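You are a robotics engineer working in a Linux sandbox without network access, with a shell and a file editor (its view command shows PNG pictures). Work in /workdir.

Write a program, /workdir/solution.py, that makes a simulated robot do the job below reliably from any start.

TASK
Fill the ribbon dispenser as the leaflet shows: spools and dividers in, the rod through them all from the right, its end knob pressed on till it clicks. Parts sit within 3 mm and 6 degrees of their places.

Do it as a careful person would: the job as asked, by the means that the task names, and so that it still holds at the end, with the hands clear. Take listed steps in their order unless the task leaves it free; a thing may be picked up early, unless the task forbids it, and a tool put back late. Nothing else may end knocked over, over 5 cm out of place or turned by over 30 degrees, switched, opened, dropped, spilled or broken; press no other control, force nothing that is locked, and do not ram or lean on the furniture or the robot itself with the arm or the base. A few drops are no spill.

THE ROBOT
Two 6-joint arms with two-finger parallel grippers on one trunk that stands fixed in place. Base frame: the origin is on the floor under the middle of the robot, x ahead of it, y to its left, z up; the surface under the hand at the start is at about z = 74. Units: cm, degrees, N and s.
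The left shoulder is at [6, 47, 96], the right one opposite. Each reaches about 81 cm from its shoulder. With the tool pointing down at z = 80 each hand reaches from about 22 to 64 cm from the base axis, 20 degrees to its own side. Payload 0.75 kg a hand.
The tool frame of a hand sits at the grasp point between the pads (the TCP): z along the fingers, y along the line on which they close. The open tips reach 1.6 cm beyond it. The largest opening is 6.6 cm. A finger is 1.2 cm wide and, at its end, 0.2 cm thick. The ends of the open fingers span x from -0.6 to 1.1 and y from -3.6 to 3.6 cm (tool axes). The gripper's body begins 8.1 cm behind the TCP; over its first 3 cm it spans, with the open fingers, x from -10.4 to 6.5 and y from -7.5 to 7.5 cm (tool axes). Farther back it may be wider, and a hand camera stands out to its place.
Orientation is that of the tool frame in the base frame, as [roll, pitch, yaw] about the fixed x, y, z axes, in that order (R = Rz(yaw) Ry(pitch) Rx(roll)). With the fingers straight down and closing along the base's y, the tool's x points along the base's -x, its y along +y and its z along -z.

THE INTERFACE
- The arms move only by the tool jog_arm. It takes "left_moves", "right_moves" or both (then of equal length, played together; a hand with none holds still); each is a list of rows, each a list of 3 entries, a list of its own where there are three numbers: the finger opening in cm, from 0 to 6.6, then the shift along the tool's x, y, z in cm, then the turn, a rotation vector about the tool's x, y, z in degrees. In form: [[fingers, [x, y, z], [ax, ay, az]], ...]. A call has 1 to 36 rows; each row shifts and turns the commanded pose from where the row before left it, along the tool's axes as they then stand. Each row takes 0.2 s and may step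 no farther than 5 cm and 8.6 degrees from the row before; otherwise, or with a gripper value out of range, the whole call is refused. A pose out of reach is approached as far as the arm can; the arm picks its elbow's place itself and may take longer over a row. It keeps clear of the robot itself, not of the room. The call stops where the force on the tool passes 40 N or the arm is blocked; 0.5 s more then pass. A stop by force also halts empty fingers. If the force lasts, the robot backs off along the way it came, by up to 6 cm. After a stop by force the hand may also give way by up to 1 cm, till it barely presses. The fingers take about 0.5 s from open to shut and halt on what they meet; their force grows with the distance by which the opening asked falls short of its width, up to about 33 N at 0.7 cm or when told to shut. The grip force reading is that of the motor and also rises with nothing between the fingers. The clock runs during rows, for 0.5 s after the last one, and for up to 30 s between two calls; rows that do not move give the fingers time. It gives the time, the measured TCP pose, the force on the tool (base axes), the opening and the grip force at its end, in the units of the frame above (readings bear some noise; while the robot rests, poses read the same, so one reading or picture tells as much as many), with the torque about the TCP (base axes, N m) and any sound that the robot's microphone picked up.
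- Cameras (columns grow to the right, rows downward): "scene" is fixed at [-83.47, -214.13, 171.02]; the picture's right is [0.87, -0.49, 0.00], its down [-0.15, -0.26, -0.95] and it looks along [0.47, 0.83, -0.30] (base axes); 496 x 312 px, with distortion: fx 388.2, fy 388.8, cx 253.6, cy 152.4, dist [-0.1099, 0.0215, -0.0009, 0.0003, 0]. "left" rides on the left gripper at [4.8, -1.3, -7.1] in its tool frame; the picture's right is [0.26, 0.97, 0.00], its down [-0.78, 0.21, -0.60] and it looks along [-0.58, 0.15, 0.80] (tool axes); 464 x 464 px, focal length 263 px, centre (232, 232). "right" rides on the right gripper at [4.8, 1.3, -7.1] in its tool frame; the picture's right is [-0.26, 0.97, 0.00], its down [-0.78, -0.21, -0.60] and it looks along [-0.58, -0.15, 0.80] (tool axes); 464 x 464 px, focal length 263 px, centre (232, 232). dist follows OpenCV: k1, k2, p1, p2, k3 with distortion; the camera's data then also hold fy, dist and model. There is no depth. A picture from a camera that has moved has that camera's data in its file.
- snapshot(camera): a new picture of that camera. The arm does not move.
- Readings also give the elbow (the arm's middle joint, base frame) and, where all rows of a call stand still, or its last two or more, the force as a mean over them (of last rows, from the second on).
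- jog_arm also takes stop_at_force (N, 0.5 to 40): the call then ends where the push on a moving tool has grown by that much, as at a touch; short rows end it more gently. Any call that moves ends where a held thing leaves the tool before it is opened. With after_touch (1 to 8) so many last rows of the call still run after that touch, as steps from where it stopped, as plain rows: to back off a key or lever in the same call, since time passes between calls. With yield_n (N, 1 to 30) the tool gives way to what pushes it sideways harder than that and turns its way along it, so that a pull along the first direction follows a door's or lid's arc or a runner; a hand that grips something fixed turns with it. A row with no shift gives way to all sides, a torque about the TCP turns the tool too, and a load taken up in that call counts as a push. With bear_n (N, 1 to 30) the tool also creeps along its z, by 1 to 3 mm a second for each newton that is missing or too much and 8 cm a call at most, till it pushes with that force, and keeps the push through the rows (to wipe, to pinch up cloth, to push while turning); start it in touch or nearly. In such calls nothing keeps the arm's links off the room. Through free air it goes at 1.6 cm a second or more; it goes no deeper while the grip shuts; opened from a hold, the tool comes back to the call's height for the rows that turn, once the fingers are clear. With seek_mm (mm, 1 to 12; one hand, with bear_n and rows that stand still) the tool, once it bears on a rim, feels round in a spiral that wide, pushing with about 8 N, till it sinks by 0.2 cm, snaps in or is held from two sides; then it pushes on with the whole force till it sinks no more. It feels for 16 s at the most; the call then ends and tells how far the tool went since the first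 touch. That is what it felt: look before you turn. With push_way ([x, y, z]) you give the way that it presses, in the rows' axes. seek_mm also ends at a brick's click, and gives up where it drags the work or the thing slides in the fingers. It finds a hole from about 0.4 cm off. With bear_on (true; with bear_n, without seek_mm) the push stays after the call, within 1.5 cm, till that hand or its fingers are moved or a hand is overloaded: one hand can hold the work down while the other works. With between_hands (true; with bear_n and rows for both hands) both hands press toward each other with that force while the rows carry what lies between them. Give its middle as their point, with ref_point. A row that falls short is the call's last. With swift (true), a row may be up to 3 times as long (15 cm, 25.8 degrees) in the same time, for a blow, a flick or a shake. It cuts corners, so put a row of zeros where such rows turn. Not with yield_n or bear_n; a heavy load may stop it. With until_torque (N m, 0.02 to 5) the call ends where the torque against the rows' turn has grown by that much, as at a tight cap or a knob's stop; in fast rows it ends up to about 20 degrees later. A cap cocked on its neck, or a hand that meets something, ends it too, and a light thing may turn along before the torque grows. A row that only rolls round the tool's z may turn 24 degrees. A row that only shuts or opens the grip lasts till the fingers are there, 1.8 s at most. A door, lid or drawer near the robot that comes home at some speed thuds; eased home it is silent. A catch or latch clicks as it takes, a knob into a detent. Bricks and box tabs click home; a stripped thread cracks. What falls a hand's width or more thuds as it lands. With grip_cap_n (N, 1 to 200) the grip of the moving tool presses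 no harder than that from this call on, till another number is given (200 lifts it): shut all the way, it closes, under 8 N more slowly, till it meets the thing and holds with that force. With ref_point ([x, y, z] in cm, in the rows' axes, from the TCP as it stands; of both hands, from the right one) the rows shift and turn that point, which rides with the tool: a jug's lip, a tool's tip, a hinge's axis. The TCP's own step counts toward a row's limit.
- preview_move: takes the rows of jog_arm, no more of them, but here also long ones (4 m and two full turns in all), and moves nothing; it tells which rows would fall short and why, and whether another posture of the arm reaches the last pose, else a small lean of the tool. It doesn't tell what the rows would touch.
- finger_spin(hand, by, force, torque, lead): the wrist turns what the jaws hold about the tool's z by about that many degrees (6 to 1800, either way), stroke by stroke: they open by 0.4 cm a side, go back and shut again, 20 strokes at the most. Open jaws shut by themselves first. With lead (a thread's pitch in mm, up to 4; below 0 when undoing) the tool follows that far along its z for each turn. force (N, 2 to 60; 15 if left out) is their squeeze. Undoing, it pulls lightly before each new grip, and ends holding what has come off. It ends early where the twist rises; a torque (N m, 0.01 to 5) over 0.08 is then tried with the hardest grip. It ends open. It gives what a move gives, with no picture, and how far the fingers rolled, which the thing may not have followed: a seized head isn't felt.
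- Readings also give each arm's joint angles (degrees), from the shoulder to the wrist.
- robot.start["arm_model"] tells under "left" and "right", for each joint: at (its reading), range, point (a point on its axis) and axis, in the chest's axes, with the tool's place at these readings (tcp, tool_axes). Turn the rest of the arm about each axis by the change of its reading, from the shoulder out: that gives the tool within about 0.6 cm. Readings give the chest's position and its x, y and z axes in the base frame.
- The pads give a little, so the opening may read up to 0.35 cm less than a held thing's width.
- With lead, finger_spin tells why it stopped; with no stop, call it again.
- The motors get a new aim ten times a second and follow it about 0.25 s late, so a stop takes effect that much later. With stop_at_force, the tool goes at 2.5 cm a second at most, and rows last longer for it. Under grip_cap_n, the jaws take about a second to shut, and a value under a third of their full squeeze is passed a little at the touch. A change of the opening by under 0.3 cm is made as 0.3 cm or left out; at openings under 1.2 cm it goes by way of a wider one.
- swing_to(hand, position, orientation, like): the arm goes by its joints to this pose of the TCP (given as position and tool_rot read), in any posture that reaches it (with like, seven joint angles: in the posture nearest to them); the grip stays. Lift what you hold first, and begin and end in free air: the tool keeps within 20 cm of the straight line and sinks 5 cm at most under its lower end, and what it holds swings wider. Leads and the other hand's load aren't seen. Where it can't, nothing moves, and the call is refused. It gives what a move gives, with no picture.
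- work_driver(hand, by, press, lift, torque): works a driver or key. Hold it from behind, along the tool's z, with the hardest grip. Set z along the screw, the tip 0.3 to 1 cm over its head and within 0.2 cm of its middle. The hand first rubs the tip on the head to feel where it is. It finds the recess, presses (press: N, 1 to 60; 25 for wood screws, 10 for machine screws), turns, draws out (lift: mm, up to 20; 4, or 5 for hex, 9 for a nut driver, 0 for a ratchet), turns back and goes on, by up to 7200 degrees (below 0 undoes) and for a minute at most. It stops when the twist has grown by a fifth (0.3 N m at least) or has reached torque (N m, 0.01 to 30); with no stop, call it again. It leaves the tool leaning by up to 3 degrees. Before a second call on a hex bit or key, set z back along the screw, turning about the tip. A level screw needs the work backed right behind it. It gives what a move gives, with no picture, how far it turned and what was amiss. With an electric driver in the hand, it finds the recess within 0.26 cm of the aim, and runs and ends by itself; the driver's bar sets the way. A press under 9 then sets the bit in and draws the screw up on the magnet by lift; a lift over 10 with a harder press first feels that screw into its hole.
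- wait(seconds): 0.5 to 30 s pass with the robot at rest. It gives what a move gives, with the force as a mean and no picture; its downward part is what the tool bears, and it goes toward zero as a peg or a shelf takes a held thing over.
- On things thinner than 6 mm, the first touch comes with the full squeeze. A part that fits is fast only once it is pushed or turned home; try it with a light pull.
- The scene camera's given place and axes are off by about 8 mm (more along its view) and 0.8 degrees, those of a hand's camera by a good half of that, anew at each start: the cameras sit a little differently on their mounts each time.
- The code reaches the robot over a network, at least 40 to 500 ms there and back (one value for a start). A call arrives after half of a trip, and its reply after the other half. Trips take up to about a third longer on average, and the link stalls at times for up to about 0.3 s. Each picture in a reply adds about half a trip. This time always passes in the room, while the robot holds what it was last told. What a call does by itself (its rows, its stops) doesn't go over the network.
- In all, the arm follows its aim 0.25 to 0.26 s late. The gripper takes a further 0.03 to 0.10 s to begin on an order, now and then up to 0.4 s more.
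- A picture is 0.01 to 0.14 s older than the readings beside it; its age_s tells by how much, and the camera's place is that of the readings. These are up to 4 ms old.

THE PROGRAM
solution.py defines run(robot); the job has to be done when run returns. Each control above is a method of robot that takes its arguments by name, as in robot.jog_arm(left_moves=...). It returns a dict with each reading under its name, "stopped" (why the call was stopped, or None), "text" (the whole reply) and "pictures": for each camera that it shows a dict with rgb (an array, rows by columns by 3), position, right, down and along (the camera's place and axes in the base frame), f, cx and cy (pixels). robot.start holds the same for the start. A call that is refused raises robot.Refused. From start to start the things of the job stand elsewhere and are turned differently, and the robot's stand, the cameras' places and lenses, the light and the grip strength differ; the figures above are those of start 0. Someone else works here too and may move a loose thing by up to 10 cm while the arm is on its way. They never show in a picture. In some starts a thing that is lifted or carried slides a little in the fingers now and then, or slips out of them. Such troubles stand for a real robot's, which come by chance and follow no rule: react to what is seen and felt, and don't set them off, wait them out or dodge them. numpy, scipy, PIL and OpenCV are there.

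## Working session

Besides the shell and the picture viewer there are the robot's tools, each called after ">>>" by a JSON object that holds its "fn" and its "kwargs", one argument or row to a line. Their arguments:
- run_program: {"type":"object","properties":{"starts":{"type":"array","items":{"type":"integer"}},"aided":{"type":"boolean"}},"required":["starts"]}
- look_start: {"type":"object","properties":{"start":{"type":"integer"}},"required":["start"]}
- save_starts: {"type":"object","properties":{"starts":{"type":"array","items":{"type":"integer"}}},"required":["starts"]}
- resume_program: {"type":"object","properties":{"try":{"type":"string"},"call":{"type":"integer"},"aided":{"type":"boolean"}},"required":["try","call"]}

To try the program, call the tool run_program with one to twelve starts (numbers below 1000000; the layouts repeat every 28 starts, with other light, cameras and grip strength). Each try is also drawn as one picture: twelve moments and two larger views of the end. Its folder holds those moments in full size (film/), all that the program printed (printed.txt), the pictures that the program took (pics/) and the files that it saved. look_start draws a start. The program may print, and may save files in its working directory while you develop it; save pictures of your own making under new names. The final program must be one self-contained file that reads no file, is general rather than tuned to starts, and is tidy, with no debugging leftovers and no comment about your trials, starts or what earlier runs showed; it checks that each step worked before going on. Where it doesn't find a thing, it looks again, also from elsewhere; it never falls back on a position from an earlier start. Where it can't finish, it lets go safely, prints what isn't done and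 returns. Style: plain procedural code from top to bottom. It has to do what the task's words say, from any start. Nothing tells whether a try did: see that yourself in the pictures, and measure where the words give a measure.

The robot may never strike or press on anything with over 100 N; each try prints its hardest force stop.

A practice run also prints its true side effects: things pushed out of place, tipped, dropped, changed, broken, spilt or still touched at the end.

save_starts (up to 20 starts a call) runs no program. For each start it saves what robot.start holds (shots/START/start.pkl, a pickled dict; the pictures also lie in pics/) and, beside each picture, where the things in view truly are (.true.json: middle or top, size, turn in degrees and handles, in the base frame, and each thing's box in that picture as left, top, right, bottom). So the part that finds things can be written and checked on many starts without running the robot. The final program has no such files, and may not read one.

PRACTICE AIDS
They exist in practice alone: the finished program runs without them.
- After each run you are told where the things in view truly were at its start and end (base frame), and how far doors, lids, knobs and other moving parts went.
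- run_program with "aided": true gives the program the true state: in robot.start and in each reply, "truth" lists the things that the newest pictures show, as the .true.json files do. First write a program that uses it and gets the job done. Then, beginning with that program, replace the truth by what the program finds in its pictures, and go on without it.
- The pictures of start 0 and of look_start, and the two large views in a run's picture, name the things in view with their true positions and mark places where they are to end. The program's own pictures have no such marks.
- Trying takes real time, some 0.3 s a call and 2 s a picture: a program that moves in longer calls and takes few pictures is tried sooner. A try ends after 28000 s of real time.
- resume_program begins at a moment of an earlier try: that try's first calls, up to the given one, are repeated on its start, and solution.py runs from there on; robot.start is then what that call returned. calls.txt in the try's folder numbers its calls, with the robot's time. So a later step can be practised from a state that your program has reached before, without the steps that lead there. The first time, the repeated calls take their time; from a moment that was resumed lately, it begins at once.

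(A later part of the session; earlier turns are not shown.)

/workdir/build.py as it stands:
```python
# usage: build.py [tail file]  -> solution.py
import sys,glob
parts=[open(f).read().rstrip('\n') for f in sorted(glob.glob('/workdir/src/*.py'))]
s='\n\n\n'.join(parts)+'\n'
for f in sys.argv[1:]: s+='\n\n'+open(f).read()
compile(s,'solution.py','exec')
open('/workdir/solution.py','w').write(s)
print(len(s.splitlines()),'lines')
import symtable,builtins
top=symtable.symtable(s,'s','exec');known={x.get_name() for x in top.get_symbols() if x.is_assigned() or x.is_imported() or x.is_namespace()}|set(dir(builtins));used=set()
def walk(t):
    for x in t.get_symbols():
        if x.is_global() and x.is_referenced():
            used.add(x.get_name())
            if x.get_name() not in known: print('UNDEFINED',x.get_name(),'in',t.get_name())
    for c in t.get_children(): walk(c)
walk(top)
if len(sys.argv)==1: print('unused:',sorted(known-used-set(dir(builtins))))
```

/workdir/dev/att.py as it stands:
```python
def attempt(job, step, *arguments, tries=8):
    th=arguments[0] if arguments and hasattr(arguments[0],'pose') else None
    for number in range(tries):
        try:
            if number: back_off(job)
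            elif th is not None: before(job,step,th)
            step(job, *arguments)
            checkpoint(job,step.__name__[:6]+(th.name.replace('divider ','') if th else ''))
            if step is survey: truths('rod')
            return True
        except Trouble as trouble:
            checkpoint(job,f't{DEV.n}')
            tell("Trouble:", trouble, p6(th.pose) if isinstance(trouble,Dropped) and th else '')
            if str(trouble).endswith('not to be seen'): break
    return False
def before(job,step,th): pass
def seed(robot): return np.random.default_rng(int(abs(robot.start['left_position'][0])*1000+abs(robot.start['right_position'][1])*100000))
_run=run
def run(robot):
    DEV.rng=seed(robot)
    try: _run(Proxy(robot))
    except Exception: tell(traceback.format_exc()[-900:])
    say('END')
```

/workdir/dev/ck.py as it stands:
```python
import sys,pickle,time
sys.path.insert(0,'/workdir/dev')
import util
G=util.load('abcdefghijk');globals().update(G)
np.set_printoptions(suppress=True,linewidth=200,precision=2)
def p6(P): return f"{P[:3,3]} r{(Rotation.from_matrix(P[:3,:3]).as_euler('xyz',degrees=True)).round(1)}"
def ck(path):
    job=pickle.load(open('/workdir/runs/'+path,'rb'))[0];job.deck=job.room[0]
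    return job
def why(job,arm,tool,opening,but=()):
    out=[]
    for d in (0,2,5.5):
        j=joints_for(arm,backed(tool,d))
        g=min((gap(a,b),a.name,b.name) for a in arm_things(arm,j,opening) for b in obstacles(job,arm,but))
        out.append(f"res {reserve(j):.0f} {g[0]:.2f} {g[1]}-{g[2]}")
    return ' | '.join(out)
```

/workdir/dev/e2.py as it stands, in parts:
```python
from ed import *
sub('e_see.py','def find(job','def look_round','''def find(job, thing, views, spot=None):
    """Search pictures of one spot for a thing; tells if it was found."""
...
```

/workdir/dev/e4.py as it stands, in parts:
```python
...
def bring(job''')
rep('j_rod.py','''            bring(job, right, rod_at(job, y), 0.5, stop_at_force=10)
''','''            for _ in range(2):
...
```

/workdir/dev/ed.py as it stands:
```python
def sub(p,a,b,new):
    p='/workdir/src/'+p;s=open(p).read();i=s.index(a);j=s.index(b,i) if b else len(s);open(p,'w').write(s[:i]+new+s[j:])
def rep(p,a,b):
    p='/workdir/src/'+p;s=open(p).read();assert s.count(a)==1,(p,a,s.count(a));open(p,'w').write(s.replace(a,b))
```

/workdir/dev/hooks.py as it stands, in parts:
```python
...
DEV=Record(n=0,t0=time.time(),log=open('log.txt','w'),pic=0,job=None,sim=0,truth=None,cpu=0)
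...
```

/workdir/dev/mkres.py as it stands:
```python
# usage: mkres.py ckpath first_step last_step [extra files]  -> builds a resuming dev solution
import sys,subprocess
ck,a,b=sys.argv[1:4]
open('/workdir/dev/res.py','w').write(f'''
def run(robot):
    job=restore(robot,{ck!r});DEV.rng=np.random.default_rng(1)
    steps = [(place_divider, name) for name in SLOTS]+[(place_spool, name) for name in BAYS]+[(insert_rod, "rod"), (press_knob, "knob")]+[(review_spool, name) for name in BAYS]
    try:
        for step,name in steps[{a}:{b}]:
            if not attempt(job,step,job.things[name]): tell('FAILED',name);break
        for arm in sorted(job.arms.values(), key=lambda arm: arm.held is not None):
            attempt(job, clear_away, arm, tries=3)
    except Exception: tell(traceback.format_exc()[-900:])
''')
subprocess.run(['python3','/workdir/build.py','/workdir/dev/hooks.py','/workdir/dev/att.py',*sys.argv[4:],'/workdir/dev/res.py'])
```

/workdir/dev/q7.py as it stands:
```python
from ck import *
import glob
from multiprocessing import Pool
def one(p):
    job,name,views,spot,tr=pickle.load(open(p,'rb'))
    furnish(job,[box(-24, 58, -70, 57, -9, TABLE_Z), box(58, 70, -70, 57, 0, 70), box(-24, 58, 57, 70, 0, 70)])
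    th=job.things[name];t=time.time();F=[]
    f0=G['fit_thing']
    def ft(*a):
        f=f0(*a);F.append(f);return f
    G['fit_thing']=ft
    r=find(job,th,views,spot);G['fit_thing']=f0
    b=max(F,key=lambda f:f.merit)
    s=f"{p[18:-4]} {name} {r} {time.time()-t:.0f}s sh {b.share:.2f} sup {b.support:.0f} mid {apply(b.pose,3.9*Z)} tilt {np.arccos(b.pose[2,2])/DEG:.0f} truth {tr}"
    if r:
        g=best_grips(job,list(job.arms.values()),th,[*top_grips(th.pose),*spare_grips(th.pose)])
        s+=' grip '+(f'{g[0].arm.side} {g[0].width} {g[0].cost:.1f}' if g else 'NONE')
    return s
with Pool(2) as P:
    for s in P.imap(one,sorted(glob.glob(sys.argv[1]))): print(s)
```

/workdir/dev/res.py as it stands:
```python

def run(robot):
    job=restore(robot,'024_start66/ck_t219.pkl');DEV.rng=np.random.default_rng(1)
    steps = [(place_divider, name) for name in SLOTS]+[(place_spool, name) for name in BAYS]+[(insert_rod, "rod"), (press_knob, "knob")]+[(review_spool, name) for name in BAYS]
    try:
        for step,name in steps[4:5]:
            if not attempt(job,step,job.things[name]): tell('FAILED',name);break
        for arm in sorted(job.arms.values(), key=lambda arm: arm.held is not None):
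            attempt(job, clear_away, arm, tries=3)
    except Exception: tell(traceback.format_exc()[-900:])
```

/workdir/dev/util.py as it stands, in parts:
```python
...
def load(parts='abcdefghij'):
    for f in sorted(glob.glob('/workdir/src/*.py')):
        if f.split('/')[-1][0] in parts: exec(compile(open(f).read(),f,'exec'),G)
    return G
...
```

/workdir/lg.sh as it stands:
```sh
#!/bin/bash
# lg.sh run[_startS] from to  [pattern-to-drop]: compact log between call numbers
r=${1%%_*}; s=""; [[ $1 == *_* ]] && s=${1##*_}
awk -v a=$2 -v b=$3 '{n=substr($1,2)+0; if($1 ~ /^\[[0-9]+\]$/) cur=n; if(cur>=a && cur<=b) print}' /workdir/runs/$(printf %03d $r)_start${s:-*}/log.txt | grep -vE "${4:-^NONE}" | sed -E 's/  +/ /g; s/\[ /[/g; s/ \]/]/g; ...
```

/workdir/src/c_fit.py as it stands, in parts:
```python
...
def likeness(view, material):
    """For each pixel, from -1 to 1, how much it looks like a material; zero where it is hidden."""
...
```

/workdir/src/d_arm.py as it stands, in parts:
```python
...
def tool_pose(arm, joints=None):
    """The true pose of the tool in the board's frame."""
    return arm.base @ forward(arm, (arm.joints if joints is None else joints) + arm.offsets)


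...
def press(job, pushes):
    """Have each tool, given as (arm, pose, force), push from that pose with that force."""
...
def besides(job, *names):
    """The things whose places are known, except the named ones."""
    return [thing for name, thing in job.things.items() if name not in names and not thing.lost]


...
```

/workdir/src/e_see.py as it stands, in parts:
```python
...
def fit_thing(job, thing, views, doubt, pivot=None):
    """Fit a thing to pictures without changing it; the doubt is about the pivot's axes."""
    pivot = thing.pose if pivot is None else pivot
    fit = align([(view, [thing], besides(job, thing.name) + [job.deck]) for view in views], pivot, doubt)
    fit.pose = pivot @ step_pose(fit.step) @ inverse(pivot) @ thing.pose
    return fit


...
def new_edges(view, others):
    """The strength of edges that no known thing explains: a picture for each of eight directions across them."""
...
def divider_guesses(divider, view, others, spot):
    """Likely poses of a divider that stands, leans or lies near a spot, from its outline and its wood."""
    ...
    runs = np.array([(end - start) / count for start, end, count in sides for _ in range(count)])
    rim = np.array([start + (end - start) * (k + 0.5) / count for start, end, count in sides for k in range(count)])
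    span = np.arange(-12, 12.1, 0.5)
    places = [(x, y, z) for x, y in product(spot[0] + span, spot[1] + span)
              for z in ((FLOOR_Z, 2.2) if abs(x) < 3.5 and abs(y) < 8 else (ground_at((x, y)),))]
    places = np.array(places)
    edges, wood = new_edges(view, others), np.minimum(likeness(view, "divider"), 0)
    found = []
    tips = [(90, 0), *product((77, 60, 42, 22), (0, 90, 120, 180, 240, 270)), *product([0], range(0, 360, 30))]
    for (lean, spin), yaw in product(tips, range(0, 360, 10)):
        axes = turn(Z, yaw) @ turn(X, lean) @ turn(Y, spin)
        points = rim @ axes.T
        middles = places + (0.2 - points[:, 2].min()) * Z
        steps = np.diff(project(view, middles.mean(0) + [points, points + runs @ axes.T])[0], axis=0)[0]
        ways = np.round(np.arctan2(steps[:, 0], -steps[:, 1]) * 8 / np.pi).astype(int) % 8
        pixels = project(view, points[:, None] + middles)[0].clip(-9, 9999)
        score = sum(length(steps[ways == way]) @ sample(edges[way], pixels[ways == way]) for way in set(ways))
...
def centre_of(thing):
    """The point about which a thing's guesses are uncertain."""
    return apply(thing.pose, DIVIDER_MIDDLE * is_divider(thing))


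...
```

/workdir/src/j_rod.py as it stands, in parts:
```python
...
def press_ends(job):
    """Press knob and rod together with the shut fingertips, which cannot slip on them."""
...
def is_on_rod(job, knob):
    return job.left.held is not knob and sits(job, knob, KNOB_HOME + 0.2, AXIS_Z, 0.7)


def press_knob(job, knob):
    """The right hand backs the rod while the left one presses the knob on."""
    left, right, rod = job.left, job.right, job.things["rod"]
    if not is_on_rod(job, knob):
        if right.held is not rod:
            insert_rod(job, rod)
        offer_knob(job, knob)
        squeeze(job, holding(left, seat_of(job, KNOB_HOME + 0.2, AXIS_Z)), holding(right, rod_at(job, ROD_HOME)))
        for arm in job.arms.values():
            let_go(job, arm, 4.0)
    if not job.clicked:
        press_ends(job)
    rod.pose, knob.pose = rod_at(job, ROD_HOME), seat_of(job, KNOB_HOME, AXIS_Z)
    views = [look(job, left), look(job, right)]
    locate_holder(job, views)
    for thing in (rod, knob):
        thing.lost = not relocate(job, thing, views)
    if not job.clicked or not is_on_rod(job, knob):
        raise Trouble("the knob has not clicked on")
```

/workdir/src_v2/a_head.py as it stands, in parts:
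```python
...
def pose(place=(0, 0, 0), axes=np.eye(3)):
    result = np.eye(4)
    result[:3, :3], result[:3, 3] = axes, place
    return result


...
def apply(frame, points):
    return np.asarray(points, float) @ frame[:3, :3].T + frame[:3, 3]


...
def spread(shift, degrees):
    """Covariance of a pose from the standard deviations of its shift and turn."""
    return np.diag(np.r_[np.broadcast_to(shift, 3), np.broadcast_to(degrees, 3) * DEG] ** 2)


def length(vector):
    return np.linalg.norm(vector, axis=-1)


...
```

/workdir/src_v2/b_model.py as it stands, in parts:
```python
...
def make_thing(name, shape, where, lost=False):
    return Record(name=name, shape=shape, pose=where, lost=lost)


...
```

View /workdir/v/a.png

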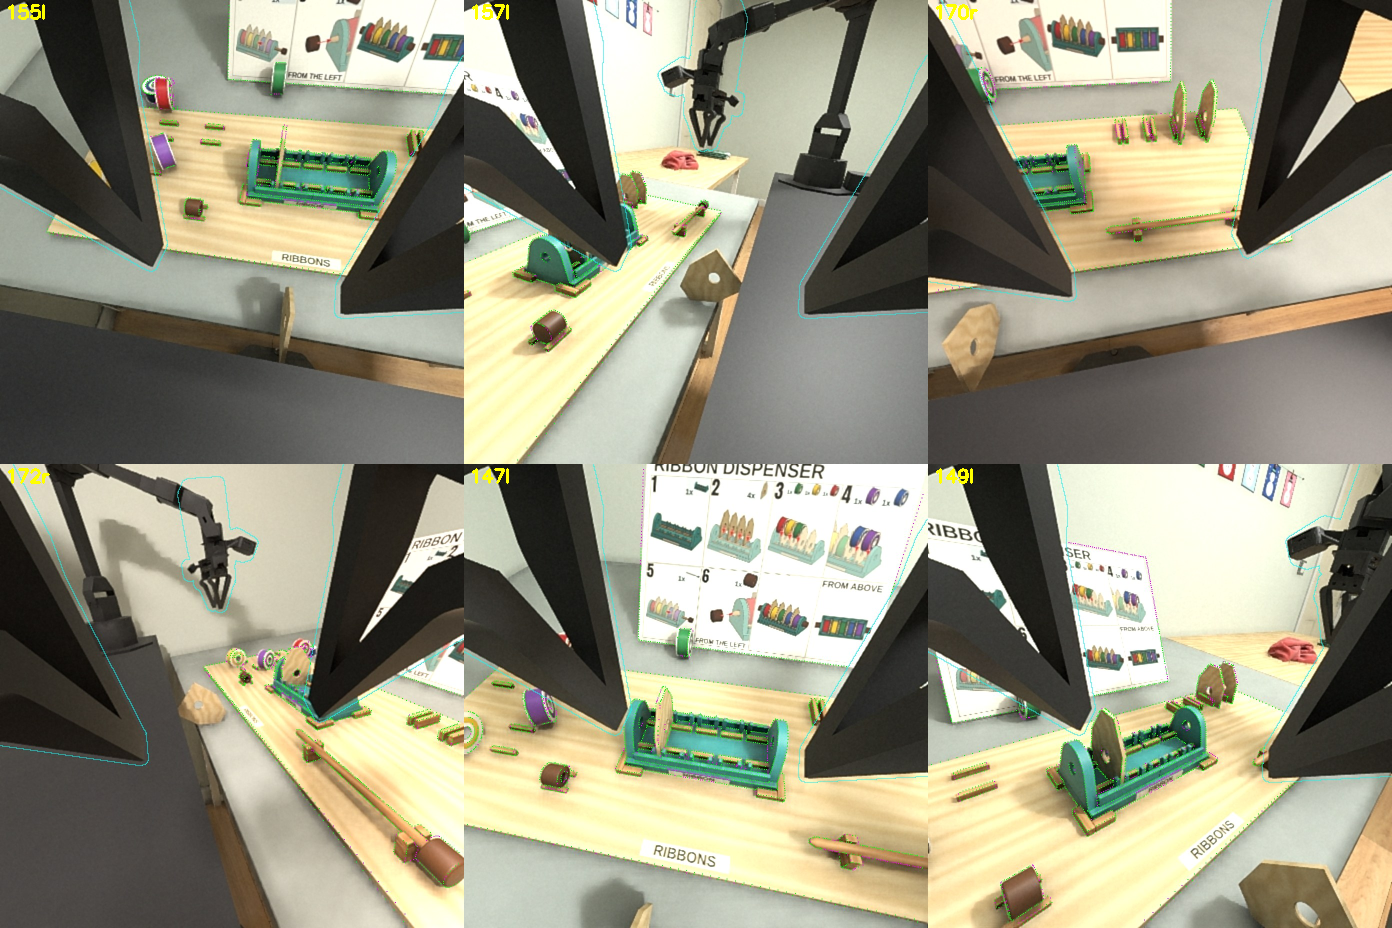

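```bash
cd /workdir/dev && cat > q18.py <<'E'
from ck import *
job,name,views,spot,tr=pickle.load(open(sys.argv[1],'rb'))
th=job.things[name];others=besides(job,name);print(spot,tr)
for v in views:
    for g in divider_guesses(th,v,others,spot):
        t=make_thing(name,th.shape,g);f=fit_thing(job,t,views,spread((0.4,0.4,0.6),7),pose(centre_of(t)))
        print(apply(g,3.9*Z),'z',g[:3,2],'n',g[:3,1],'->',f'{f.share:.2f} {f.support:.0f}',apply(f.pose,3.9*Z),f.pose[:3,2])
    print()
v=views[1];e=new_edges(v,others)
cv2.imwrite('/workdir/v/a.png',np.hstack([np.rot90(np.uint8((x*127+128).clip(0,255)),2) for x in (likeness(v,'divider'),np.max(e,0),np.mean(e,0))]))
E
python3 q18.py /workdir/runs/029_start61/find157.pkl
```

```text
[-20.    8.    1.5] [([-19.3, 2.2, 2.7], 89.0, 135)]
[-22.45  -2.2    2.17] z [0.17 0.98 0.  ] n [-0.91  0.16  0.37] -> 0.29 48 [-22.82  -2.16   2.23] [0.12 0.99 0.01]
[-23.    -3.2    2.17] z [0. 1. 0.] n [-0.93  0.    0.37] -> 0.29 45 [-23.05  -3.19   2.13] [ 0.01  1.   -0.03]
[-23.    17.2    2.17] z [-0. -1. -0.] n [-0.93  0.    0.37] -> 0.24 41 [-23.02  17.3    1.92] [ 0.14 -0.99 -0.02]
[-23.01  -2.73   2.07] z [-0.03  0.89 -0.46] n [-0.91  0.16  0.37] -> 0.25 45 [-22.92  -2.54   1.85] [ 0.1   0.89 -0.44]
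[-22.49  -2.23   2.07] z [ 0.03  0.89 -0.46] n [0.91 0.16 0.37] -> 0.35 62 [-22.58  -2.27   2.27] [ 0.09  0.9  -0.43]
[-22.4   -3.25   2.07] z [ 0.33 -0.82 -0.46] n [0.91 0.16 0.37] -> 0.33 58 [-21.84  -3.17   2.62] [ 0.08 -0.85 -0.52]

[-19.33   0.22   1.52] z [ 0.58  0.72 -0.37] n [-0.37  0.64  0.67] -> 0.30 78 [-19.22   0.25   1.74] [ 0.63  0.7  -0.33]
[-18.84  -1.26   0.79] z [ 0.53  0.81 -0.25] n [-0.25  0.43  0.87] -> 0.33 81 [-18.8  -0.9   1. ] [ 0.58  0.76 -0.29]
[-18.8   -0.79   0.79] z [ 0.67  0.7  -0.25] n [-0.17  0.47  0.87] -> 0.28 64 [-19.05  -0.56   0.87] [ 0.68  0.7  -0.23]
[-18.76   0.14   1.52] z [ 0.79  0.48 -0.37] n [-0.13  0.73  0.67] -> 0.32 73 [-18.94  -0.12   1.35] [ 0.69  0.58 -0.44]
[-23.05  10.36   4.03] z [-0.17 -0.47  0.87] n [-0.94  0.34  0.  ] -> 0.30 61 [-22.03   9.97   3.62] [-0.16 -0.45  0.88]
[-19.3    1.18   2.07] z [ 0.66  0.6  -0.46] n [-0.46  0.8   0.37] -> 0.25 59 [-19.37   0.65   2.03] [ 0.73  0.42 -0.54]
```

View /workdir/v/a.png

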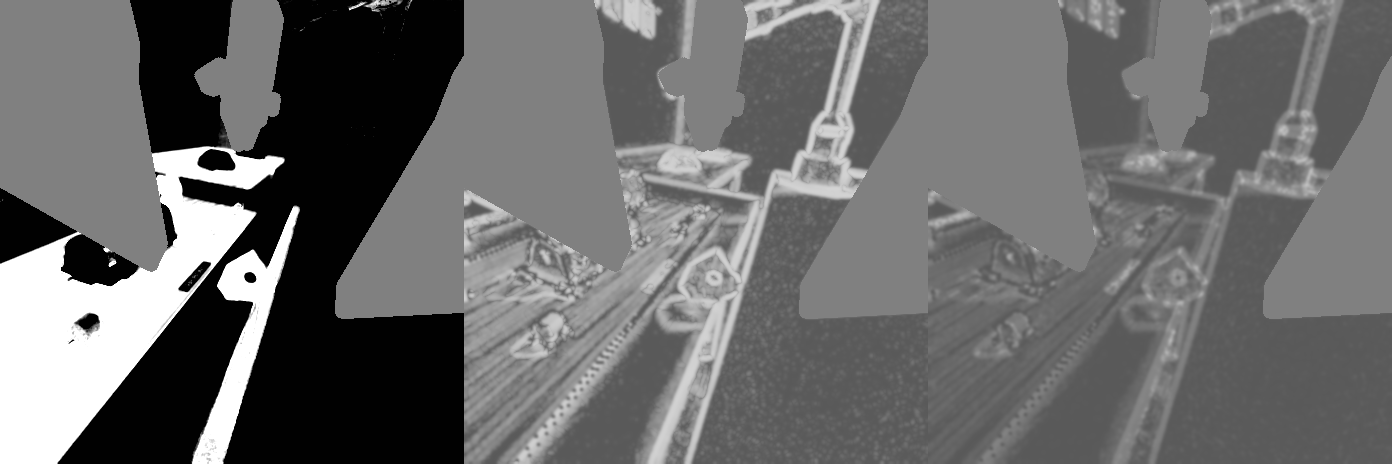

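```bash
cd /workdir/dev && python3 - <<'E'
from ed import *
rep('e_see.py','*product([0], range(0, 360, 30))]','*product([0], range(0, 181, 10))]')
E
python3 q7.py '/workdir/runs/029_start61/find1[57][27].pkl' | cut -c1-200;  python3 q7.py '/workdir/runs/028_start66/find2[78][579].pkl' | cut -c1-200
```

```text
start61/find157 divider 2 True 22s sh 0.73 sup 143 mid [-19.44   2.21   2.66] tilt 134 truth [([-19.3, 2.2, 2.7], 89.0, 135)] grip left 0.4 2.3
start61/find172 divider 2 False 21s sh 0.47 sup 109 mid [-21.78 -24.91   2.4 ] tilt 116 truth [([-19.3, 2.2, 2.6], 89.0, 131)]
start66/find275 divider 4 True 26s sh 0.53 sup 107 mid [-1.56 -4.1   5.9 ] tilt 132 truth [([-1.3, -4.1, 5.9], 93.0, 23)] grip left 0.4 2.6
start66/find279 divider 4 True 28s sh 0.81 sup 205 mid [-1.34 -4.15  5.94] tilt 22 truth [([-1.3, -4.1, 5.9], 93.0, 23)] grip left 0.4 1.5
start66/find287 divider 4 True 24s sh 0.79 sup 180 mid [-1.29 -4.14  5.94] tilt 22 truth [([-1.3, -4.1, 5.9], 93.0, 23)] grip left 0.4 1.6
```

```bash
cd /workdir && cat > dev/d4.py <<'E'
# the first squeeze is too weak, so that press_ends is needed
_sq=squeeze;DEV.weak=True
def squeeze(job,l,r):
    if DEV.weak:
        DEV.weak=False
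        press(job, [(arm, tool_pose(arm), np.zeros(3)) for arm in job.arms.values()])
    else: _sq(job,l,r)
E
python3 dev/mkres.py 026_start58/ck_insertrod.pkl 10 11 dev/d4.py; sed -n 464,468p runs/026_start58/calls.txt
```

```text
2279 lines
464 890.0 s jog_arm
465 890.0 s snapshot
466 890.7 s snapshot
467 893.5 s jog_arm
468 897.5 s jog_arm
```

>>> {"fn": "resume_program", "kwargs": {
  "try": "026_start58",
  "call": 466,
  "aided": true
}}

```text
start 58: the program ran to its end; ended at 1082 s after 104 calls; force stops 0; side effects: none; picture: runs/030_start58/film.png
truly, at the start (base frame, cm): red satin spool middle [65.4, 33.0, 75.1], turned -35.0 degrees; yellow satin spool middle [45.2, 43.9, 77.4], turned 69.0 degrees; green satin spool middle [64.6, 21.3, 76.5], turned 57.0 degrees; blue satin spool middle [64.1, 41.5, 75.1], turned -175.0 degrees; purple satin spool middle [49.9, 27.9, 77.4], turned -174.0 degrees; spool divider middle [55.5, -6.2, 78.8], turned -90.0 degrees; spool divider middle [55.5, -10.7, 78.8], turned -90.0 degrees; spool divider middle [55.5, -15.2, 78.8], turned -90.0 degrees; spool divider middle [55.5, -19.7, 78.8], turned -90.0 degrees; spool rod middle [37.6, -12.8, 76.9], turned -180.0 degrees; end knob middle [39.7, 24.3, 76.3], turned -90.0 degrees; ribbon holder middle [46.7, 8.8, 78.1], turned -90.0 degrees; ribbon dispenser board middle [46.7, 8.8, 75.5], turned -90.0 degrees; red t-shirt middle [69.9, -86.9, 76.6], its own corners (two of the hem, then the upper outer ends) [[71.7, -87.7, 74.1], [68.3, -81.8, 74.1], [66.1, -78.2, 74.5], [76.5, -94.2, 74.1]], the middle of its top edge [69.9, -75.4, 74.1], 24% lying open
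truly, at the end (base frame, cm): red satin spool middle [46.7, 15.6, 78.8], turned -90.0 degrees; green satin spool middle [46.7, 9.4, 78.8], turned 90.0 degrees; blue satin spool middle [46.7, 5.9, 78.8], turned 90.0 degrees; purple satin spool middle [46.7, 2.9, 78.8], turned -90.0 degrees; spool divider middle [46.7, 14.0, 80.0], turned 90.0 degrees; spool divider middle [46.6, 10.8, 80.0], turned 90.0 degrees; spool divider middle [46.6, 7.6, 80.0], turned 90.0 degrees; spool divider middle [46.7, 4.4, 80.0], turned 90.0 degrees; spool rod middle [46.7, 8.9, 78.7], turned 0.0 degrees; end knob middle [46.7, 19.0, 78.7], turned 0.0 degrees; ribbon holder middle [46.7, 9.2, 78.1], turned -90.0 degrees; ribbon dispenser board middle [46.7, 9.1, 75.5], turned -90.0 degrees
[503] Trouble: the knob has not clicked on
```

```bash
cd /workdir && W=190 ./lg.sh 30_58 482 570 'look |locate holder' | cut -c1-170
```

```text
[482] left 5 rows w2.29 gf25.9 F[-1.9, -0.5, -0.7] right 5 rows w2.26 gf25.8 F[-2.3, -3.0, -0.5] 
[483] left 2 rows w4.0 gf0.1 F[0.3, -0.4, 0.7] 
[484] left 7 rows w4.0 gf0.1 F[4.3, -1.5, -2.1] 
[484] move left miss [0.01 0.02 -0.15] 0.2 tip [0.07 13.71 7.15]
[485] right 2 rows w3.96 gf0.1 F[-2.1, -1.9, -0.3] 
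[486] right 7 rows w3.96 gf0.0 F[4.4, 3.9, -2.5] 
[486] move right miss [-0.07 0.19 0.05] 0.3 tip [-0.04 -12.6 7.62]
[487] left 2 rows w0.0 gf21.2 F[2.5, -1.9, -2.2] 
[488] left 21 rows w0.0 gf20.2 F[-3.1, 1.7, 2.4] 
[488] move left miss [0.11 -0.11 -0.07] 0.3 tip [0.14 13.12 3.48]
[490] left 6 rows w0.0 gf20.4 F[-3.7, 1.7, 2.0] 
[490] move left miss [0.14 0.05 0.01] 0.4 tip [0.18 11.98 3.56]
[491] right 2 rows w0.0 gf20.2 F[4.9, 3.8, -1.7] 
[492] right 9 rows w0.0 gf20.7 F[0.1, -0.2, 0.9] 
[492] move right miss [-0.09 0.08 0.25] 0.2 tip [-0.18 -12.99 3.75]
[494] right 6 rows w0.0 gf20.1 F[-4.1, -3.1, 2.2] 
[494] move right miss [0.12 0.07 0.14] 0.3 tip [0.03 -11.71 3.64]
[495] left 5 rows w0.0 gf20.2 F[-0.4, 0.3, 0.2] right 5 rows w0.0 gf20.0 F[-5.5, -10.0, 1.9] 
[496] left 5 rows w0.0 gf20.2 F[-3.4, 8.3, -0.1] right 5 rows w0.0 gf20.3 F[-0.2, -10.3, 1.0] 
[497] left 5 rows w0.0 gf19.9 F[2.7, -2.4, -1.4] right 5 rows w0.0 gf20.5 F[-3.0, -2.7, 0.0] 
[498] left 8 rows w0.0 gf20.6 F[5.0, -1.9, -2.8] 
[498] move left miss [-0.01 0.03 0.01] 0.1 tip [-0.59 13.61 6.11]
[499] left 2 rows w4.0 gf0.1 F[2.9, -0.9, -2.4] 
[500] right 8 rows w0.0 gf20.6 F[4.7, 4.3, -3.0] 
[500] move right miss [-0.03 0.18 0.16] 0.2 tip [-0.03 -14.67 6.72]
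[501] right 2 rows w4.0 gf0.0 F[4.0, 2.9, -1.4] 
[503] locate rod True share 0.83 sup 32 step [0. 0.08 -0.] [0. -0. 0.08] -> [-0.07 -9.59 3.9] r[0. -0. -0.2]
[503] locate knob False share 0.13 sup 8 step [0.71 -0.27 0.05] [0.89 0.03 0.74] -> [0.03 9.83 3.9] r[0. 0. -0.3]
[503] === checkpoint t503 call 503 real 72 cpu 8 sim 948.1
[503] Trouble: the knob has not clicked on 
[503] best_grips rod 1 right cost 0.92 w 2.4 o 3.8 final True [-0.07 -10.57 4.94] r[-180. 40. -90.2]
[504] right 2 rows w3.7 gf0.0 F[3.0, 1.2, -2.0] 
[505] right 5 rows w3.7 gf0.0 F[-4.6, -3.9, 0.9] 
[505] move right miss [0.01 0.03 0.08] 0.2 tip [-0.07 -13.29 7.79]
[506] locate rod True share 0.80 sup 34 step [-0.01 0.05 -0.] [0.03 0. 0.03] -> [-0.07 -9.55 3.89] r[0. -0. -0.2]
[507] right 10 rows w3.7 gf0.0 F[-4.0, -3.7, 1.1] 
[507] move right miss [-0.06 0.04 -0.] 0.4 tip [-0.14 -11.25 5.33]
[508] locate rod True share 0.84 sup 37 step [-0.01 0.02 -0.01] [0.08 0. 0.13] -> [-0.06 -9.52 3.87] r[0.1 0. -0.1]
[509] right 8 rows w3.7 gf0.1 F[-5.1, -3.1, 2.5] 
[509] move right miss [-0.02 -0.05 0.03] 0.2 tip [-0.08 -9.77 3.5]
[510] right 2 rows w2.26 gf25.9 F[-4.3, -5.4, 2.5] 
[511] left 2 rows w6.59 gf0.1 F[2.3, -1.0, -1.8] 
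[512] left 20 rows w6.59 gf0.1 F[0.0, -0.2, 2.5] 
[512] move left miss [0.12 0.57 -0.71] 1.7 tip [-11.29 -4.32 12.85]
[514] locate rod True share 0.78 sup 22 step [0. 0.01 0.07] [0. 0.02 -0.01] -> [-0.1 -9.53 3.84] r[0.1 -0. -0.1]
[515] left 13 rows w6.59 gf0.1 F[-2.5, 0.7, -2.2] 
[515] move left miss [-0.22 -0.34 0.09] 1.0 tip [-8.81 8.87 21.04]
[517] left 16 rows w6.59 gf0.1 F[4.1, -1.6, 0.1] 
[517] move left miss [0.04 -0.19 0.56] 1.3 tip [-9.78 21.3 16.91]
[518] best_guess knob 17 True [0.12 12.14 1.05] r[89.9 -0.5 0.2]
[518] find knob True [0.12 12.14 1.05] r[89.9 -0.5 0.2]
[518] truth [([0.2, 12.1, 1.0], 91.0, 180)]
[519] left 15 rows w6.59 gf0.0 F[-3.6, 3.4, -0.5] 
[519] move left miss [0.06 0.26 -0.33] 1.2 tip [-4.74 12.17 13.09]
[521] left 16 rows w6.59 gf0.1 F[4.3, -1.7, -1.7] 
[521] move left miss [0.22 0.09 0.35] 0.8 tip [-5.44 19.35 11.05]
[522] best_guess knob 13 True [0.15 12.1 1.01] r[89.9 -0.7 0.4]
[522] find knob True [0.15 12.1 1.01] r[89.9 -0.7 0.4]
[522] truth [([0.2, 12.1, 1.0], 91.0, 180)]
[522] best_grips knob 0
[522] best_grips knob 12 left cost 1.97 w 2.4 o 3.9 final False [0.08 12.43 1.98] r[179. 45.2 99.4]
[522] best_grips knob 1 left cost 5.30 w 2.4 o 3.9 final False [-8.49 19.65 1.55] r[180. -45. 60.]
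[522] best_grips knob 1 left cost 5.30 w 2.4 o 3.9 final False [-8.49 19.65 1.55] r[-180. -45. 60.]
[522] best_grips knob 1 left cost 5.30 w 2.4 o 3.9 final False [-8.49 19.65 1.55] r[-180. -45. 60.]
[522] best_grips knob 1 left cost 5.30 w 2.4 o 3.9 final False [-8.49 19.65 1.55] r[-180. -45. 60.]
[522] best_grips knob 1 left cost 5.30 w 2.4 o 3.9 final False [-8.49 19.65 1.55] r[-180. -45. 60.]
[522] best_grips knob 1 left cost 5.23 w 2.4 o 3.9 final False [-7.53 27.19 1.69] r[-180. -35. 120.]
[522] best_grips knob 1 left cost 5.27 w 2.4 o 3.9 final False [2.04 28.44 2.02] r[-180. 45. 120.]
[522] best_grips knob 1 left cost 5.27 w 2.4 o 3.9 final False [2.04 28.44 2.02] r[180. 45. 120.]
[522] best_grips knob 1 left cost 5.27 w 2.4 o 3.9 final False [2.04 28.44 2.02] r[-180. 45. 120.]
[522] best_grips knob 1 left cost 5.27 w 2.4 o 3.9 final False [2.04 28.44 2.02] r[-180. 45. 120.]
[522] best_grips knob 1 left cost 5.27 w 2.4 o 3.9 final False [2.04 28.44 2.02] r[180. 45. 120.]
[522] best_grips knob 1 left cost 5.30 w 2.4 o 3.9 final False [-8.49 19.66 1.55] r[-180. -45. 60.]
[523] left 2 rows w3.89 gf0.0 F[3.1, -1.7, -0.7] 
[524] left 10 rows w3.89 gf0.0 F[-3.5, 0.4, 2.6] 
[524] move left miss [0.15 0.09 0.08] 0.7 tip [-0.33 15.47 4.57]
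[525] locate knob True share 0.68 sup 66 step [-0.03 0.1 -0.03] [0.29 0.29 -0.35] -> [0.11 12.2 0.98] r[-90.2 0.5 -180.]
[526] left 10 rows w3.89 gf0.1 F[-3.5, 1.7, 2.2] 
[526] move left miss [0.2 0.06 -0.14] 0.3 tip [0.11 13.36 2.14]
[527] locate knob True share 0.80 sup 69 step [0.01 -0.05 -0.02] [-0.11 -0.11 0.09] -> [0.12 12.15 0.96] r[-90.1 0.6 -179.9]
[528] left 8 rows w3.89 gf0.0 F[-3.7, 1.7, 2.8] 
[528] move left miss [0.06 0.08 -0.05] 0.5 tip [0.28 11.68 0.53]
[529] left 2 rows w2.29 gf26.4 F[-3.2, 2.2, 1.8] 
[530] left 7 rows w2.29 gf26.2 F[2.3, -1.2, -3.5] 
[530] move left miss [-0.08 0.05 -0.16] 0.5 tip [0.32 11.73 3.34] load [0.22 12.23 3.8] r[-90.4 0.7 -179.6]
[531] locate knob True share 0.78 sup 52 step [-0.11 0.03 0.11] [0.26 0. -0.1] -> [0.25 12.08 3.86] r[-90.3 0.4 -179.7]
[531] best_grips knob 1 left cost 5.19 w 2.4 o 3.9 final False [-8.04 27.08 1.75] r[-180. -45.4 89.7]
[532] left 27 rows w2.29 gf26.6 F[0.7, -1.4, 0.7] 
[532] move left miss [-0.15 0.2 0.09] 1.2 tip [-8.18 28.66 4.45] load [-8.14 28.2 4.8] r[0.5 1. 0.5]
[533] locate knob True share 0.78 sup 55 step [0. 0.04 0.05] [0.32 -0.17 -0.16] -> [-8.1 28.21 4.76] r[0.4 1. 0.8]
[534] left 9 rows w2.29 gf26.3 F[-3.0, 1.8, 0.7] 
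[534] move left miss [-0.11 0.2 0.12] 0.8 tip [-8.18 28.62 1.82] load [-8.1 28.2 2.14] r[0.5 0.6 0.3]
[535] left 2 rows w2.29 gf26.3 F[1.5, -0.3, -1.7] 
[535] move left miss [-0. 0.03 0.02] 0.3 tip [-8.07 28.44 1.72] load [-8. 28.02 2.04] r[0.3 0.2 0.]
[536] left 2 rows w2.29 gf26.1 F[-3.3, 1.6, 1.7] 
[536] move left miss [0.05 -0. 0.09] 0.3 tip [-8.03 28.42 0.99] load [-7.96 28. 1.31] r[-0. -0.3 -0.1]
[537] left 2 rows w3.92 gf0.2 F[-1.9, 1.8, 1.9] 
[538] left 7 rows w3.92 gf0.1 F[-0.2, 1.3, -2.4] 
[538] move left miss [0.06 0. -0.12] 0.1 tip [-8.03 24.86 4.32]
[539] locate knob True share 0.63 sup 68 step [-0.24 -0.1 -0.02] [0.56 -0.23 0.18] -> [-8.19 27.9 1.29] r[0.6 -0.5 0.1]
[539] best_grips knob 1 left cost 1.18 w 2.4 o 3.8 final True [-8.21 28.86 2.39] r[179.4 39.4 89.7]
[540] left 2 rows w3.92 gf0.2 F[0.0, 0.0, -3.0] 
[541] left 27 rows w3.92 gf0.1 F[0.9, 1.0, 1.6] 
[541] move left miss [0.04 -0.33 0.21] 0.7 tip [-8.19 31.27 5.4]
[542] locate knob True share 0.70 sup 65 step [-0.03 0.01 -0.03] [0.11 0.02 0.28] -> [-8.23 27.91 1.27] r[0.7 -0.5 0.4]
[543] left 10 rows w3.92 gf0.0 F[-1.5, -0.6, 1.6] 
[543] move left miss [-0.02 -0.23 0.01] 0.3 tip [-8.27 29.41 2.79]
[544] locate knob True share 0.76 sup 74 step [0.01 -0.07 -0.05] [0.54 -0.02 0.6] -> [-8.21 27.84 1.22] r[1.2 -0.5 1.]
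[545] left 8 rows w3.92 gf0.0 F[-0.8, 0.4, 1.4] 
[545] move left miss [0.02 -0.12 0.02] 0.0 tip [-8.19 27.93 0.9]
[546] left 2 rows w2.29 gf26.0 F[-1.1, 0.8, 0.9] 
[547] left 6 rows w2.29 gf26.0 F[2.0, 1.0, -2.7] 
[547] move left miss [0.05 0.02 0.07] 0.3 tip [-8.17 27.94 3.44] load [-8.17 27.86 3.79] r[1.5 -0.5 0.9]
[548] left 9 rows w2.29 gf25.6 F[-4.1, 0.7, 2.4] 
[548] move left miss [-0.1 0.3 -0.26] 1.0 tip [-0.1 13.56 3.28] load [-0.09 13.48 3.64] r[0.9 0.4 -0.3]
[549] locate knob True share 0.78 sup 38 step [0.05 0.05 0.03] [-0.06 0.39 -0.23] -> [-0.06 13.46 3.63] r[1.2 0.4 -0.]
[550] left 6 rows w2.29 gf25.9 F[-3.9, 0.8, 1.1] 
[550] move left miss [0.13 0.2 -0.26] 0.6 tip [0.1 12.43 3.34] load [0.14 12.37 3.64] r[0.5 -0.2 -0.3]
[551] left 2 rows w2.29 gf25.7 F[5.0, -1.2, -3.2] 
[551] move left miss [0.07 0.05 -0.05] 0.3 tip [0.04 12.29 3.54] load [0.08 12.23 3.85] r[0.1 -0.3 -0.1]
[552] locate knob True share 0.84 sup 47 step [0. -0. 0.03] [-0.09 -1.24 -0.1] -> [0.06 12.2 3.91] r[-1.2 -0.3 0.1]
[553] left 2 rows w2.29 gf25.8 F[-4.6, 1.2, 1.6] 
[553] move left miss [0.02 0.05 -0.12] 0.1 tip [-0. 11.48 3.49] load [0.04 11.41 3.78] r[0.1 -0. -0.2]
[554] left 2 rows w2.29 gf25.9 F[4.8, -2.5, -2.8] 
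[554] move left miss [0.11 0.01 -0.06] 0.2 tip [0.08 11.44 3.55] load [0.12 11.37 3.84] r[0.1 -0.1 -0.]
[555] left 2 rows w2.29 gf25.6 F[2.2, -0.8, -3.1] 
[555] move left miss [0.04 0.02 -0.07] 0.2 tip [0.01 11.45 3.55] load [0.05 11.38 3.83] r[0.2 -0.1 -0.2]
[556] left 7 rows w2.29 gf26.3 F[-3.0, 2.4, 1.9] 
[556] move left miss [0.02 0.31 -0.11] 0.5 tip [-0.01 10.69 3.51] load [0.04 10.62 3.79] r[0.2 0.2 0.2]
[557] left 5 rows w2.29 gf25.9 F[1.0, 1.9, -2.9] right 5 rows w2.26 gf25.8 F[5.4, -2.6, -1.4] 
[558] left 5 rows w2.29 gf26.2 F[-0.4, 9.2, -0.4] right 5 rows w2.26 gf26.3 F[4.9, -5.2, -2.4] 
[559] left 5 rows w2.29 gf25.8 F[-1.5, 12.7, 0.0] right 5 rows w2.26 gf26.1 F[1.3, -9.9, -1.3] 
[560] left 5 rows w2.29 gf25.6 F[-4.5, 15.5, -0.4] right 5 rows w2.26 gf26.2 F[0.5, -15.2, -2.0] 
[561] left 5 rows w2.29 gf26.0 F[-1.9, 18.8, -0.2] right 5 rows w2.26 gf26.2 F[3.5, -15.8, -1.5] ['heard: snap', 'heard']
[562] left 5 rows w2.29 gf26.3 F[-2.3, 0.4, -1.8] right 5 rows w2.26 gf25.8 F[1.9, 1.4, 0.1] 
[563] left 2 rows w4.0 gf0.0 F[-2.3, 0.3, 1.0] 
[564] left 7 rows w4.0 gf0.1 F[5.0, -1.9, -2.5] 
[564] move left miss [0.05 0.05 -0.02] 0.1 tip [-0.02 13.12 7.57]
[565] right 2 rows w3.96 gf0.1 F[-1.7, -1.7, 0.3] 
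[566] right 7 rows w3.96 gf0.1 F[4.3, 3.4, -3.3] 
[566] move right miss [-0.06 0.14 -0.2] 0.2 tip [-0.2 -12.78 7.11]
[568] locate rod True share 0.80 sup 37 step [-0.05 0.05 -0.01] [0.04 -0. -0.05] -> [-0.12 -9.59 3.89] r[0. -0. -0.3]
[568] locate knob True share 0.75 sup 70 step [-0.03 0.06 -0.01] [0.13 0.03 0.01] -> [-0.01 9.92 3.89] r[0.1 0. -0.2]
[568] === checkpoint press_knob call 568 real 163 cpu 34 sim 1069.2
[569] left 22 rows w4.0 gf0.0 F[4.2, 0.2, -1.1] 
[569] move left miss [-0.35 -0.31 0.08] 0.8 tip [-8.35 29.69 16.08]
[569] === checkpoint clear_ call 569 real 165 cpu 34 sim 1077.4
[570] right 22 rows w3.96 gf0.2 F[4.6, 2.2, -1.3] 
[570] move right miss [-0.33 0.2 0.24] 0.8 tip [-8.33 -29.8 16.24]
[570] === checkpoint clear_ call 570 real 166 cpu 34 sim 1082.4
```

```bash
cd /workdir/dev && python3 - <<'E'
from ed import *
rep('j_rod.py','''    if not is_on_rod(job, knob):
        if right.held is not rod:''','''    if is_on_rod(job, knob):
        press_ends(job)
    else:
        if right.held is not rod:''')
rep('j_rod.py','''    if not job.clicked:
        press_ends(job)
''','')
E
cd ..; cat > dev/d4.py <<'E'
# the first squeeze is too weak, so that press_ends is needed
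_pr=press;DEV.weak=True
def press(job,pushes):
    f=length(pushes[0][2])
    if DEV.weak and f>13: return
    if f==0: DEV.weak=False
    return _pr(job,pushes)
E
python3 dev/mkres.py 026_start58/ck_insertrod.pkl 10 11 dev/d4.py
```

```text
2279 lines
```

>>> {"fn": "resume_program", "kwargs": {
  "try": "026_start58",
  "call": 466,
  "aided": true
}}

```text
start 58: the program ran to its end; ended at 974 s after 47 calls; force stops 0; side effects: none; picture: runs/031_start58/film.png
truly, at the start (base frame, cm): red satin spool middle [65.4, 33.0, 75.1], turned -35.0 degrees; yellow satin spool middle [45.2, 43.9, 77.4], turned 69.0 degrees; green satin spool middle [64.6, 21.3, 76.5], turned 57.0 degrees; blue satin spool middle [64.1, 41.5, 75.1], turned -175.0 degrees; purple satin spool middle [49.9, 27.9, 77.4], turned -174.0 degrees; spool divider middle [55.5, -6.2, 78.8], turned -90.0 degrees; spool divider middle [55.5, -10.7, 78.8], turned -90.0 degrees; spool divider middle [55.5, -15.2, 78.8], turned -90.0 degrees; spool divider middle [55.5, -19.7, 78.8], turned -90.0 degrees; spool rod middle [37.6, -12.8, 76.9], turned -180.0 degrees; end knob middle [39.7, 24.3, 76.3], turned -90.0 degrees; ribbon holder middle [46.7, 8.8, 78.1], turned -90.0 degrees; ribbon dispenser board middle [46.7, 8.8, 75.5], turned -90.0 degrees; red t-shirt middle [69.9, -86.9, 76.6], its own corners (two of the hem, then the upper outer ends) [[71.7, -87.7, 74.1], [68.3, -81.8, 74.1], [66.1, -78.2, 74.5], [76.5, -94.2, 74.1]], the middle of its top edge [69.9, -75.4, 74.1], 24% lying open
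truly, at the end (base frame, cm): red satin spool middle [46.7, 15.3, 78.8], turned -90.0 degrees; green satin spool middle [46.7, 9.1, 78.8], turned 90.0 degrees; blue satin spool middle [46.7, 5.6, 78.8], turned 90.0 degrees; purple satin spool middle [46.7, 2.6, 78.8], turned -90.0 degrees; spool divider middle [46.7, 13.7, 80.0], turned 90.0 degrees; spool divider middle [46.7, 10.5, 80.0], turned 90.0 degrees; spool divider middle [46.7, 7.3, 80.0], turned 90.0 degrees; spool divider middle [46.7, 4.1, 80.0], turned 90.0 degrees; spool rod middle [46.7, 8.6, 78.7], turned 0.0 degrees; end knob middle [46.7, 18.7, 78.7], turned 0.0 degrees; ribbon holder middle [46.7, 8.9, 78.1], turned -90.0 degrees; ribbon dispenser board middle [46.7, 8.8, 75.5], turned -90.0 degrees
[491] Trouble: the knob has not clicked on
```

```bash
cd /workdir && W=190 ./lg.sh 31_58 481 530 'look |locate holder' | cut -c1-170
```

```text
[481] left 7 rows w2.29 gf26.0 F[-3.8, 2.3, 2.2] 
[481] move left miss [-0.04 0.13 -0.07] 0.2 tip [-0.04 10.65 3.57] load [-0.01 10.4 3.83] r[0.1 -0.1 -0.5]
[482] left 5 rows w2.29 gf25.9 F[1.7, 2.8, -2.1] right 5 rows w2.26 gf25.8 F[1.7, -5.9, -0.8] 
[483] left 5 rows w2.29 gf26.2 F[-3.2, 10.6, 1.0] right 5 rows w2.26 gf26.3 F[4.4, -7.3, -1.9] 
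[484] left 5 rows w2.29 gf25.9 F[-1.5, 12.7, 0.6] right 5 rows w2.26 gf26.2 F[0.0, -13.3, -2.4] 
[485] left 5 rows w2.29 gf25.7 F[-1.5, 0.6, -0.1] right 5 rows w2.26 gf26.1 F[2.0, 1.2, -2.4] 
[486] left 2 rows w4.0 gf0.0 F[-1.0, -0.1, -0.4] 
[487] left 7 rows w4.0 gf0.0 F[5.0, -1.8, -2.6] 
[487] move left miss [0.04 0.06 0.05] 0.2 tip [0.01 13.4 7.57]
[488] right 2 rows w3.96 gf0.1 F[0.7, 0.8, -1.1] 
[489] right 7 rows w3.96 gf0.1 F[4.8, 3.8, -2.0] 
[489] move right miss [-0.16 0.2 0.02] 0.4 tip [-0.19 -12.62 7.47]
[491] locate rod True share 0.79 sup 50 step [0. 0.03 -0.02] [0.13 -0. -0.03] -> [-0.09 -9.64 3.86] r[0.1 0. -0.4]
[491] locate knob True share 0.77 sup 74 step [-0.08 0.22 -0.02] [0.02 0.04 0.1] -> [-0.05 10.04 3.88] r[0. 0. -0.2]
[491] === checkpoint t491 call 491 real 29 cpu 8 sim 927.4
[491] Trouble: the knob has not clicked on 
[492] left 2 rows w0.0 gf19.7 F[2.4, -0.6, -1.4] 
[493] left 21 rows w0.0 gf19.9 F[-3.7, 2.0, 1.1] 
[493] move left miss [-0.08 0.11 -0.01] 0.2 tip [-0.1 13.36 3.54]
[495] left 6 rows w0.0 gf20.2 F[-3.8, 1.8, 1.2] 
[495] move left miss [0. 0.03 -0.15] 0.1 tip [-0.02 11.98 3.4]
[496] right 2 rows w0.0 gf20.8 F[4.3, 2.6, -2.2] 
[497] right 9 rows w0.0 gf20.8 F[0.3, 0.8, 1.3] 
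[497] move right miss [0.03 0.04 0.28] 0.3 tip [-0.06 -13.01 3.78]
[499] right 6 rows w0.0 gf20.1 F[-4.2, -4.3, 0.9] 
[499] move right miss [0.01 0.03 0.09] 0.2 tip [-0.08 -11.73 3.59]
[500] left 5 rows w0.0 gf20.4 F[0.6, 6.3, -1.0] right 5 rows w0.0 gf21.0 F[-5.3, -12.0, 0.6] 
[501] left 5 rows w0.0 gf19.8 F[-0.5, 10.3, -0.2] right 5 rows w0.0 gf20.9 F[-1.7, -12.3, 0.5] 
[502] left 5 rows w0.0 gf19.7 F[-2.8, 13.9, 0.8] right 5 rows w0.0 gf20.2 F[-3.7, -16.5, 1.6] 
[503] left 5 rows w0.0 gf20.3 F[-2.0, 15.2, -0.5] right 5 rows w0.0 gf20.1 F[-4.4, -19.7, 1.6] 
[504] left 5 rows w0.0 gf20.1 F[-2.4, 20.2, -0.1] right 5 rows w0.0 gf20.8 F[-5.2, -24.2, 0.8] ['heard: snap', 'heard']
[505] left 5 rows w0.0 gf20.2 F[1.2, -1.1, -0.1] right 5 rows w0.0 gf20.6 F[-0.4, -1.3, -1.1] 
[506] left 8 rows w0.0 gf20.2 F[4.2, -1.5, -2.4] 
[506] move left miss [0.04 -0.14 -0.02] 0.4 tip [0.04 15.28 5.79]
[507] left 2 rows w4.0 gf0.1 F[3.8, -1.3, -2.6] 
[508] right 8 rows w0.0 gf20.9 F[5.5, 3.4, -2.3] 
[508] move right miss [0.1 0.12 -0.03] 0.1 tip [0.39 -15.01 6.31]
[509] right 2 rows w4.0 gf0.0 F[5.0, 2.6, -3.1] 
[511] locate rod True share 0.73 sup 38 step [0.02 0.04 -0.] [0. -0. 0.06] -> [-0.05 -9.62 3.9] r[0. -0. -0.1]
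[511] locate knob True share 0.81 sup 68 step [-0.03 0.1 -0.04] [0.49 -0.01 0.33] -> [-0.05 9.95 3.86] r[0.5 -0. 0.2]
[511] === checkpoint press_knob call 511 real 45 cpu 11 sim 961.2
[512] left 22 rows w4.0 gf0.0 F[3.9, -0.5, 0.0] 
[512] move left miss [-0.31 -0.27 0.05] 0.9 tip [-8.31 29.73 16.05]
[512] === checkpoint clear_ call 512 real 46 cpu 11 sim 968.5
[513] right 22 rows w4.0 gf0.0 F[5.0, 2.8, -1.2] 
[513] move right miss [-0.25 0.27 0.22] 1.1 tip [-8.25 -29.73 16.22]
[513] === checkpoint clear_ call 513 real 48 cpu 11 sim 973.5
```

```bash
cd /workdir && ls shots | tr '\n' ' '; ls runs/029_start61/pics | head -8; ls runs/023_start38/pics | head -4; python3 - <<'E'
import json,glob
f=glob.glob('/workdir/shots/1/pics/*.true.json')
print(f)
for p in f:
    d=json.load(open(p));d=d['things'] if isinstance(d,dict) else d
    print(p,[t for t in d if t['name']=='leaflet'], [t for t in d if 'red s' in t['name']])
E
```

```text
0 1 10 11 12 13 14 15 16 17 18 19 2 20 21 22 23 24 25 26 27 3 4 5 6 7 8 9 000_left.json
000_left.png
000_right.json
000_right.png
000_scene.json
000_scene.png
005_left.json
005_left.png
000_left.json
000_left.png
000_right.json
000_right.png
['/workdir/shots/1/pics/000_scene.true.json', '/workdir/shots/1/pics/000_right.true.json', '/workdir/shots/1/pics/000_left.true.json']
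/workdir/shots/1/pics/000_scene.true.json [{'name': 'leaflet', 'centre': [73.5, 1.5, 87.3], 'size': [42.0, 19.3, 26.5], 'yaw': -94.0, 'tilt': 0, 'foot_top_z': [74.0, 100.5], 'box': [313, 65, 477, 232]}] [{'name': 'red satin spool', 'centre': [58.7, 28.4, 76.5], 'size': [2.2, 5.0, 5.0], 'yaw': 4.0, 'tilt': 8, 'foot_top_z': [73.7, 79.3], 'box': [278, 139, 292, 156]}]
/workdir/shots/1/pics/000_right.true.json [{'name': 'leaflet', 'centre': [73.5, 1.5, 87.3], 'size': [42.0, 19.3, 26.5], 'yaw': -94.0, 'tilt': 0, 'foot_top_z': [74.0, 100.5], 'box': [207, 271, 464, 464]}] [{'name': 'red satin spool', 'centre': [58.7, 28.4, 76.5], 'size': [2.2, 5.0, 5.0], 'yaw': 4.0, 'tilt': 8, 'foot_top_z': [73.7, 79.3]}]
/workdir/shots/1/pics/000_left.true.json [{'name': 'leaflet', 'centre': [73.5, 1.5, 87.3], 'size': [42.0, 19.3, 26.5], 'yaw': -94.0, 'tilt': 0, 'foot_top_z': [74.0, 100.5], 'box': [0, 244, 191, 446]}] [{'name': 'red satin spool', 'centre': [58.7, 28.4, 76.5], 'size': [2.2, 5.0, 5.0], 'yaw': 4.0, 'tilt': 8, 'foot_top_z': [73.7, 79.3], 'box': [209, 233, 237, 258]}]
```

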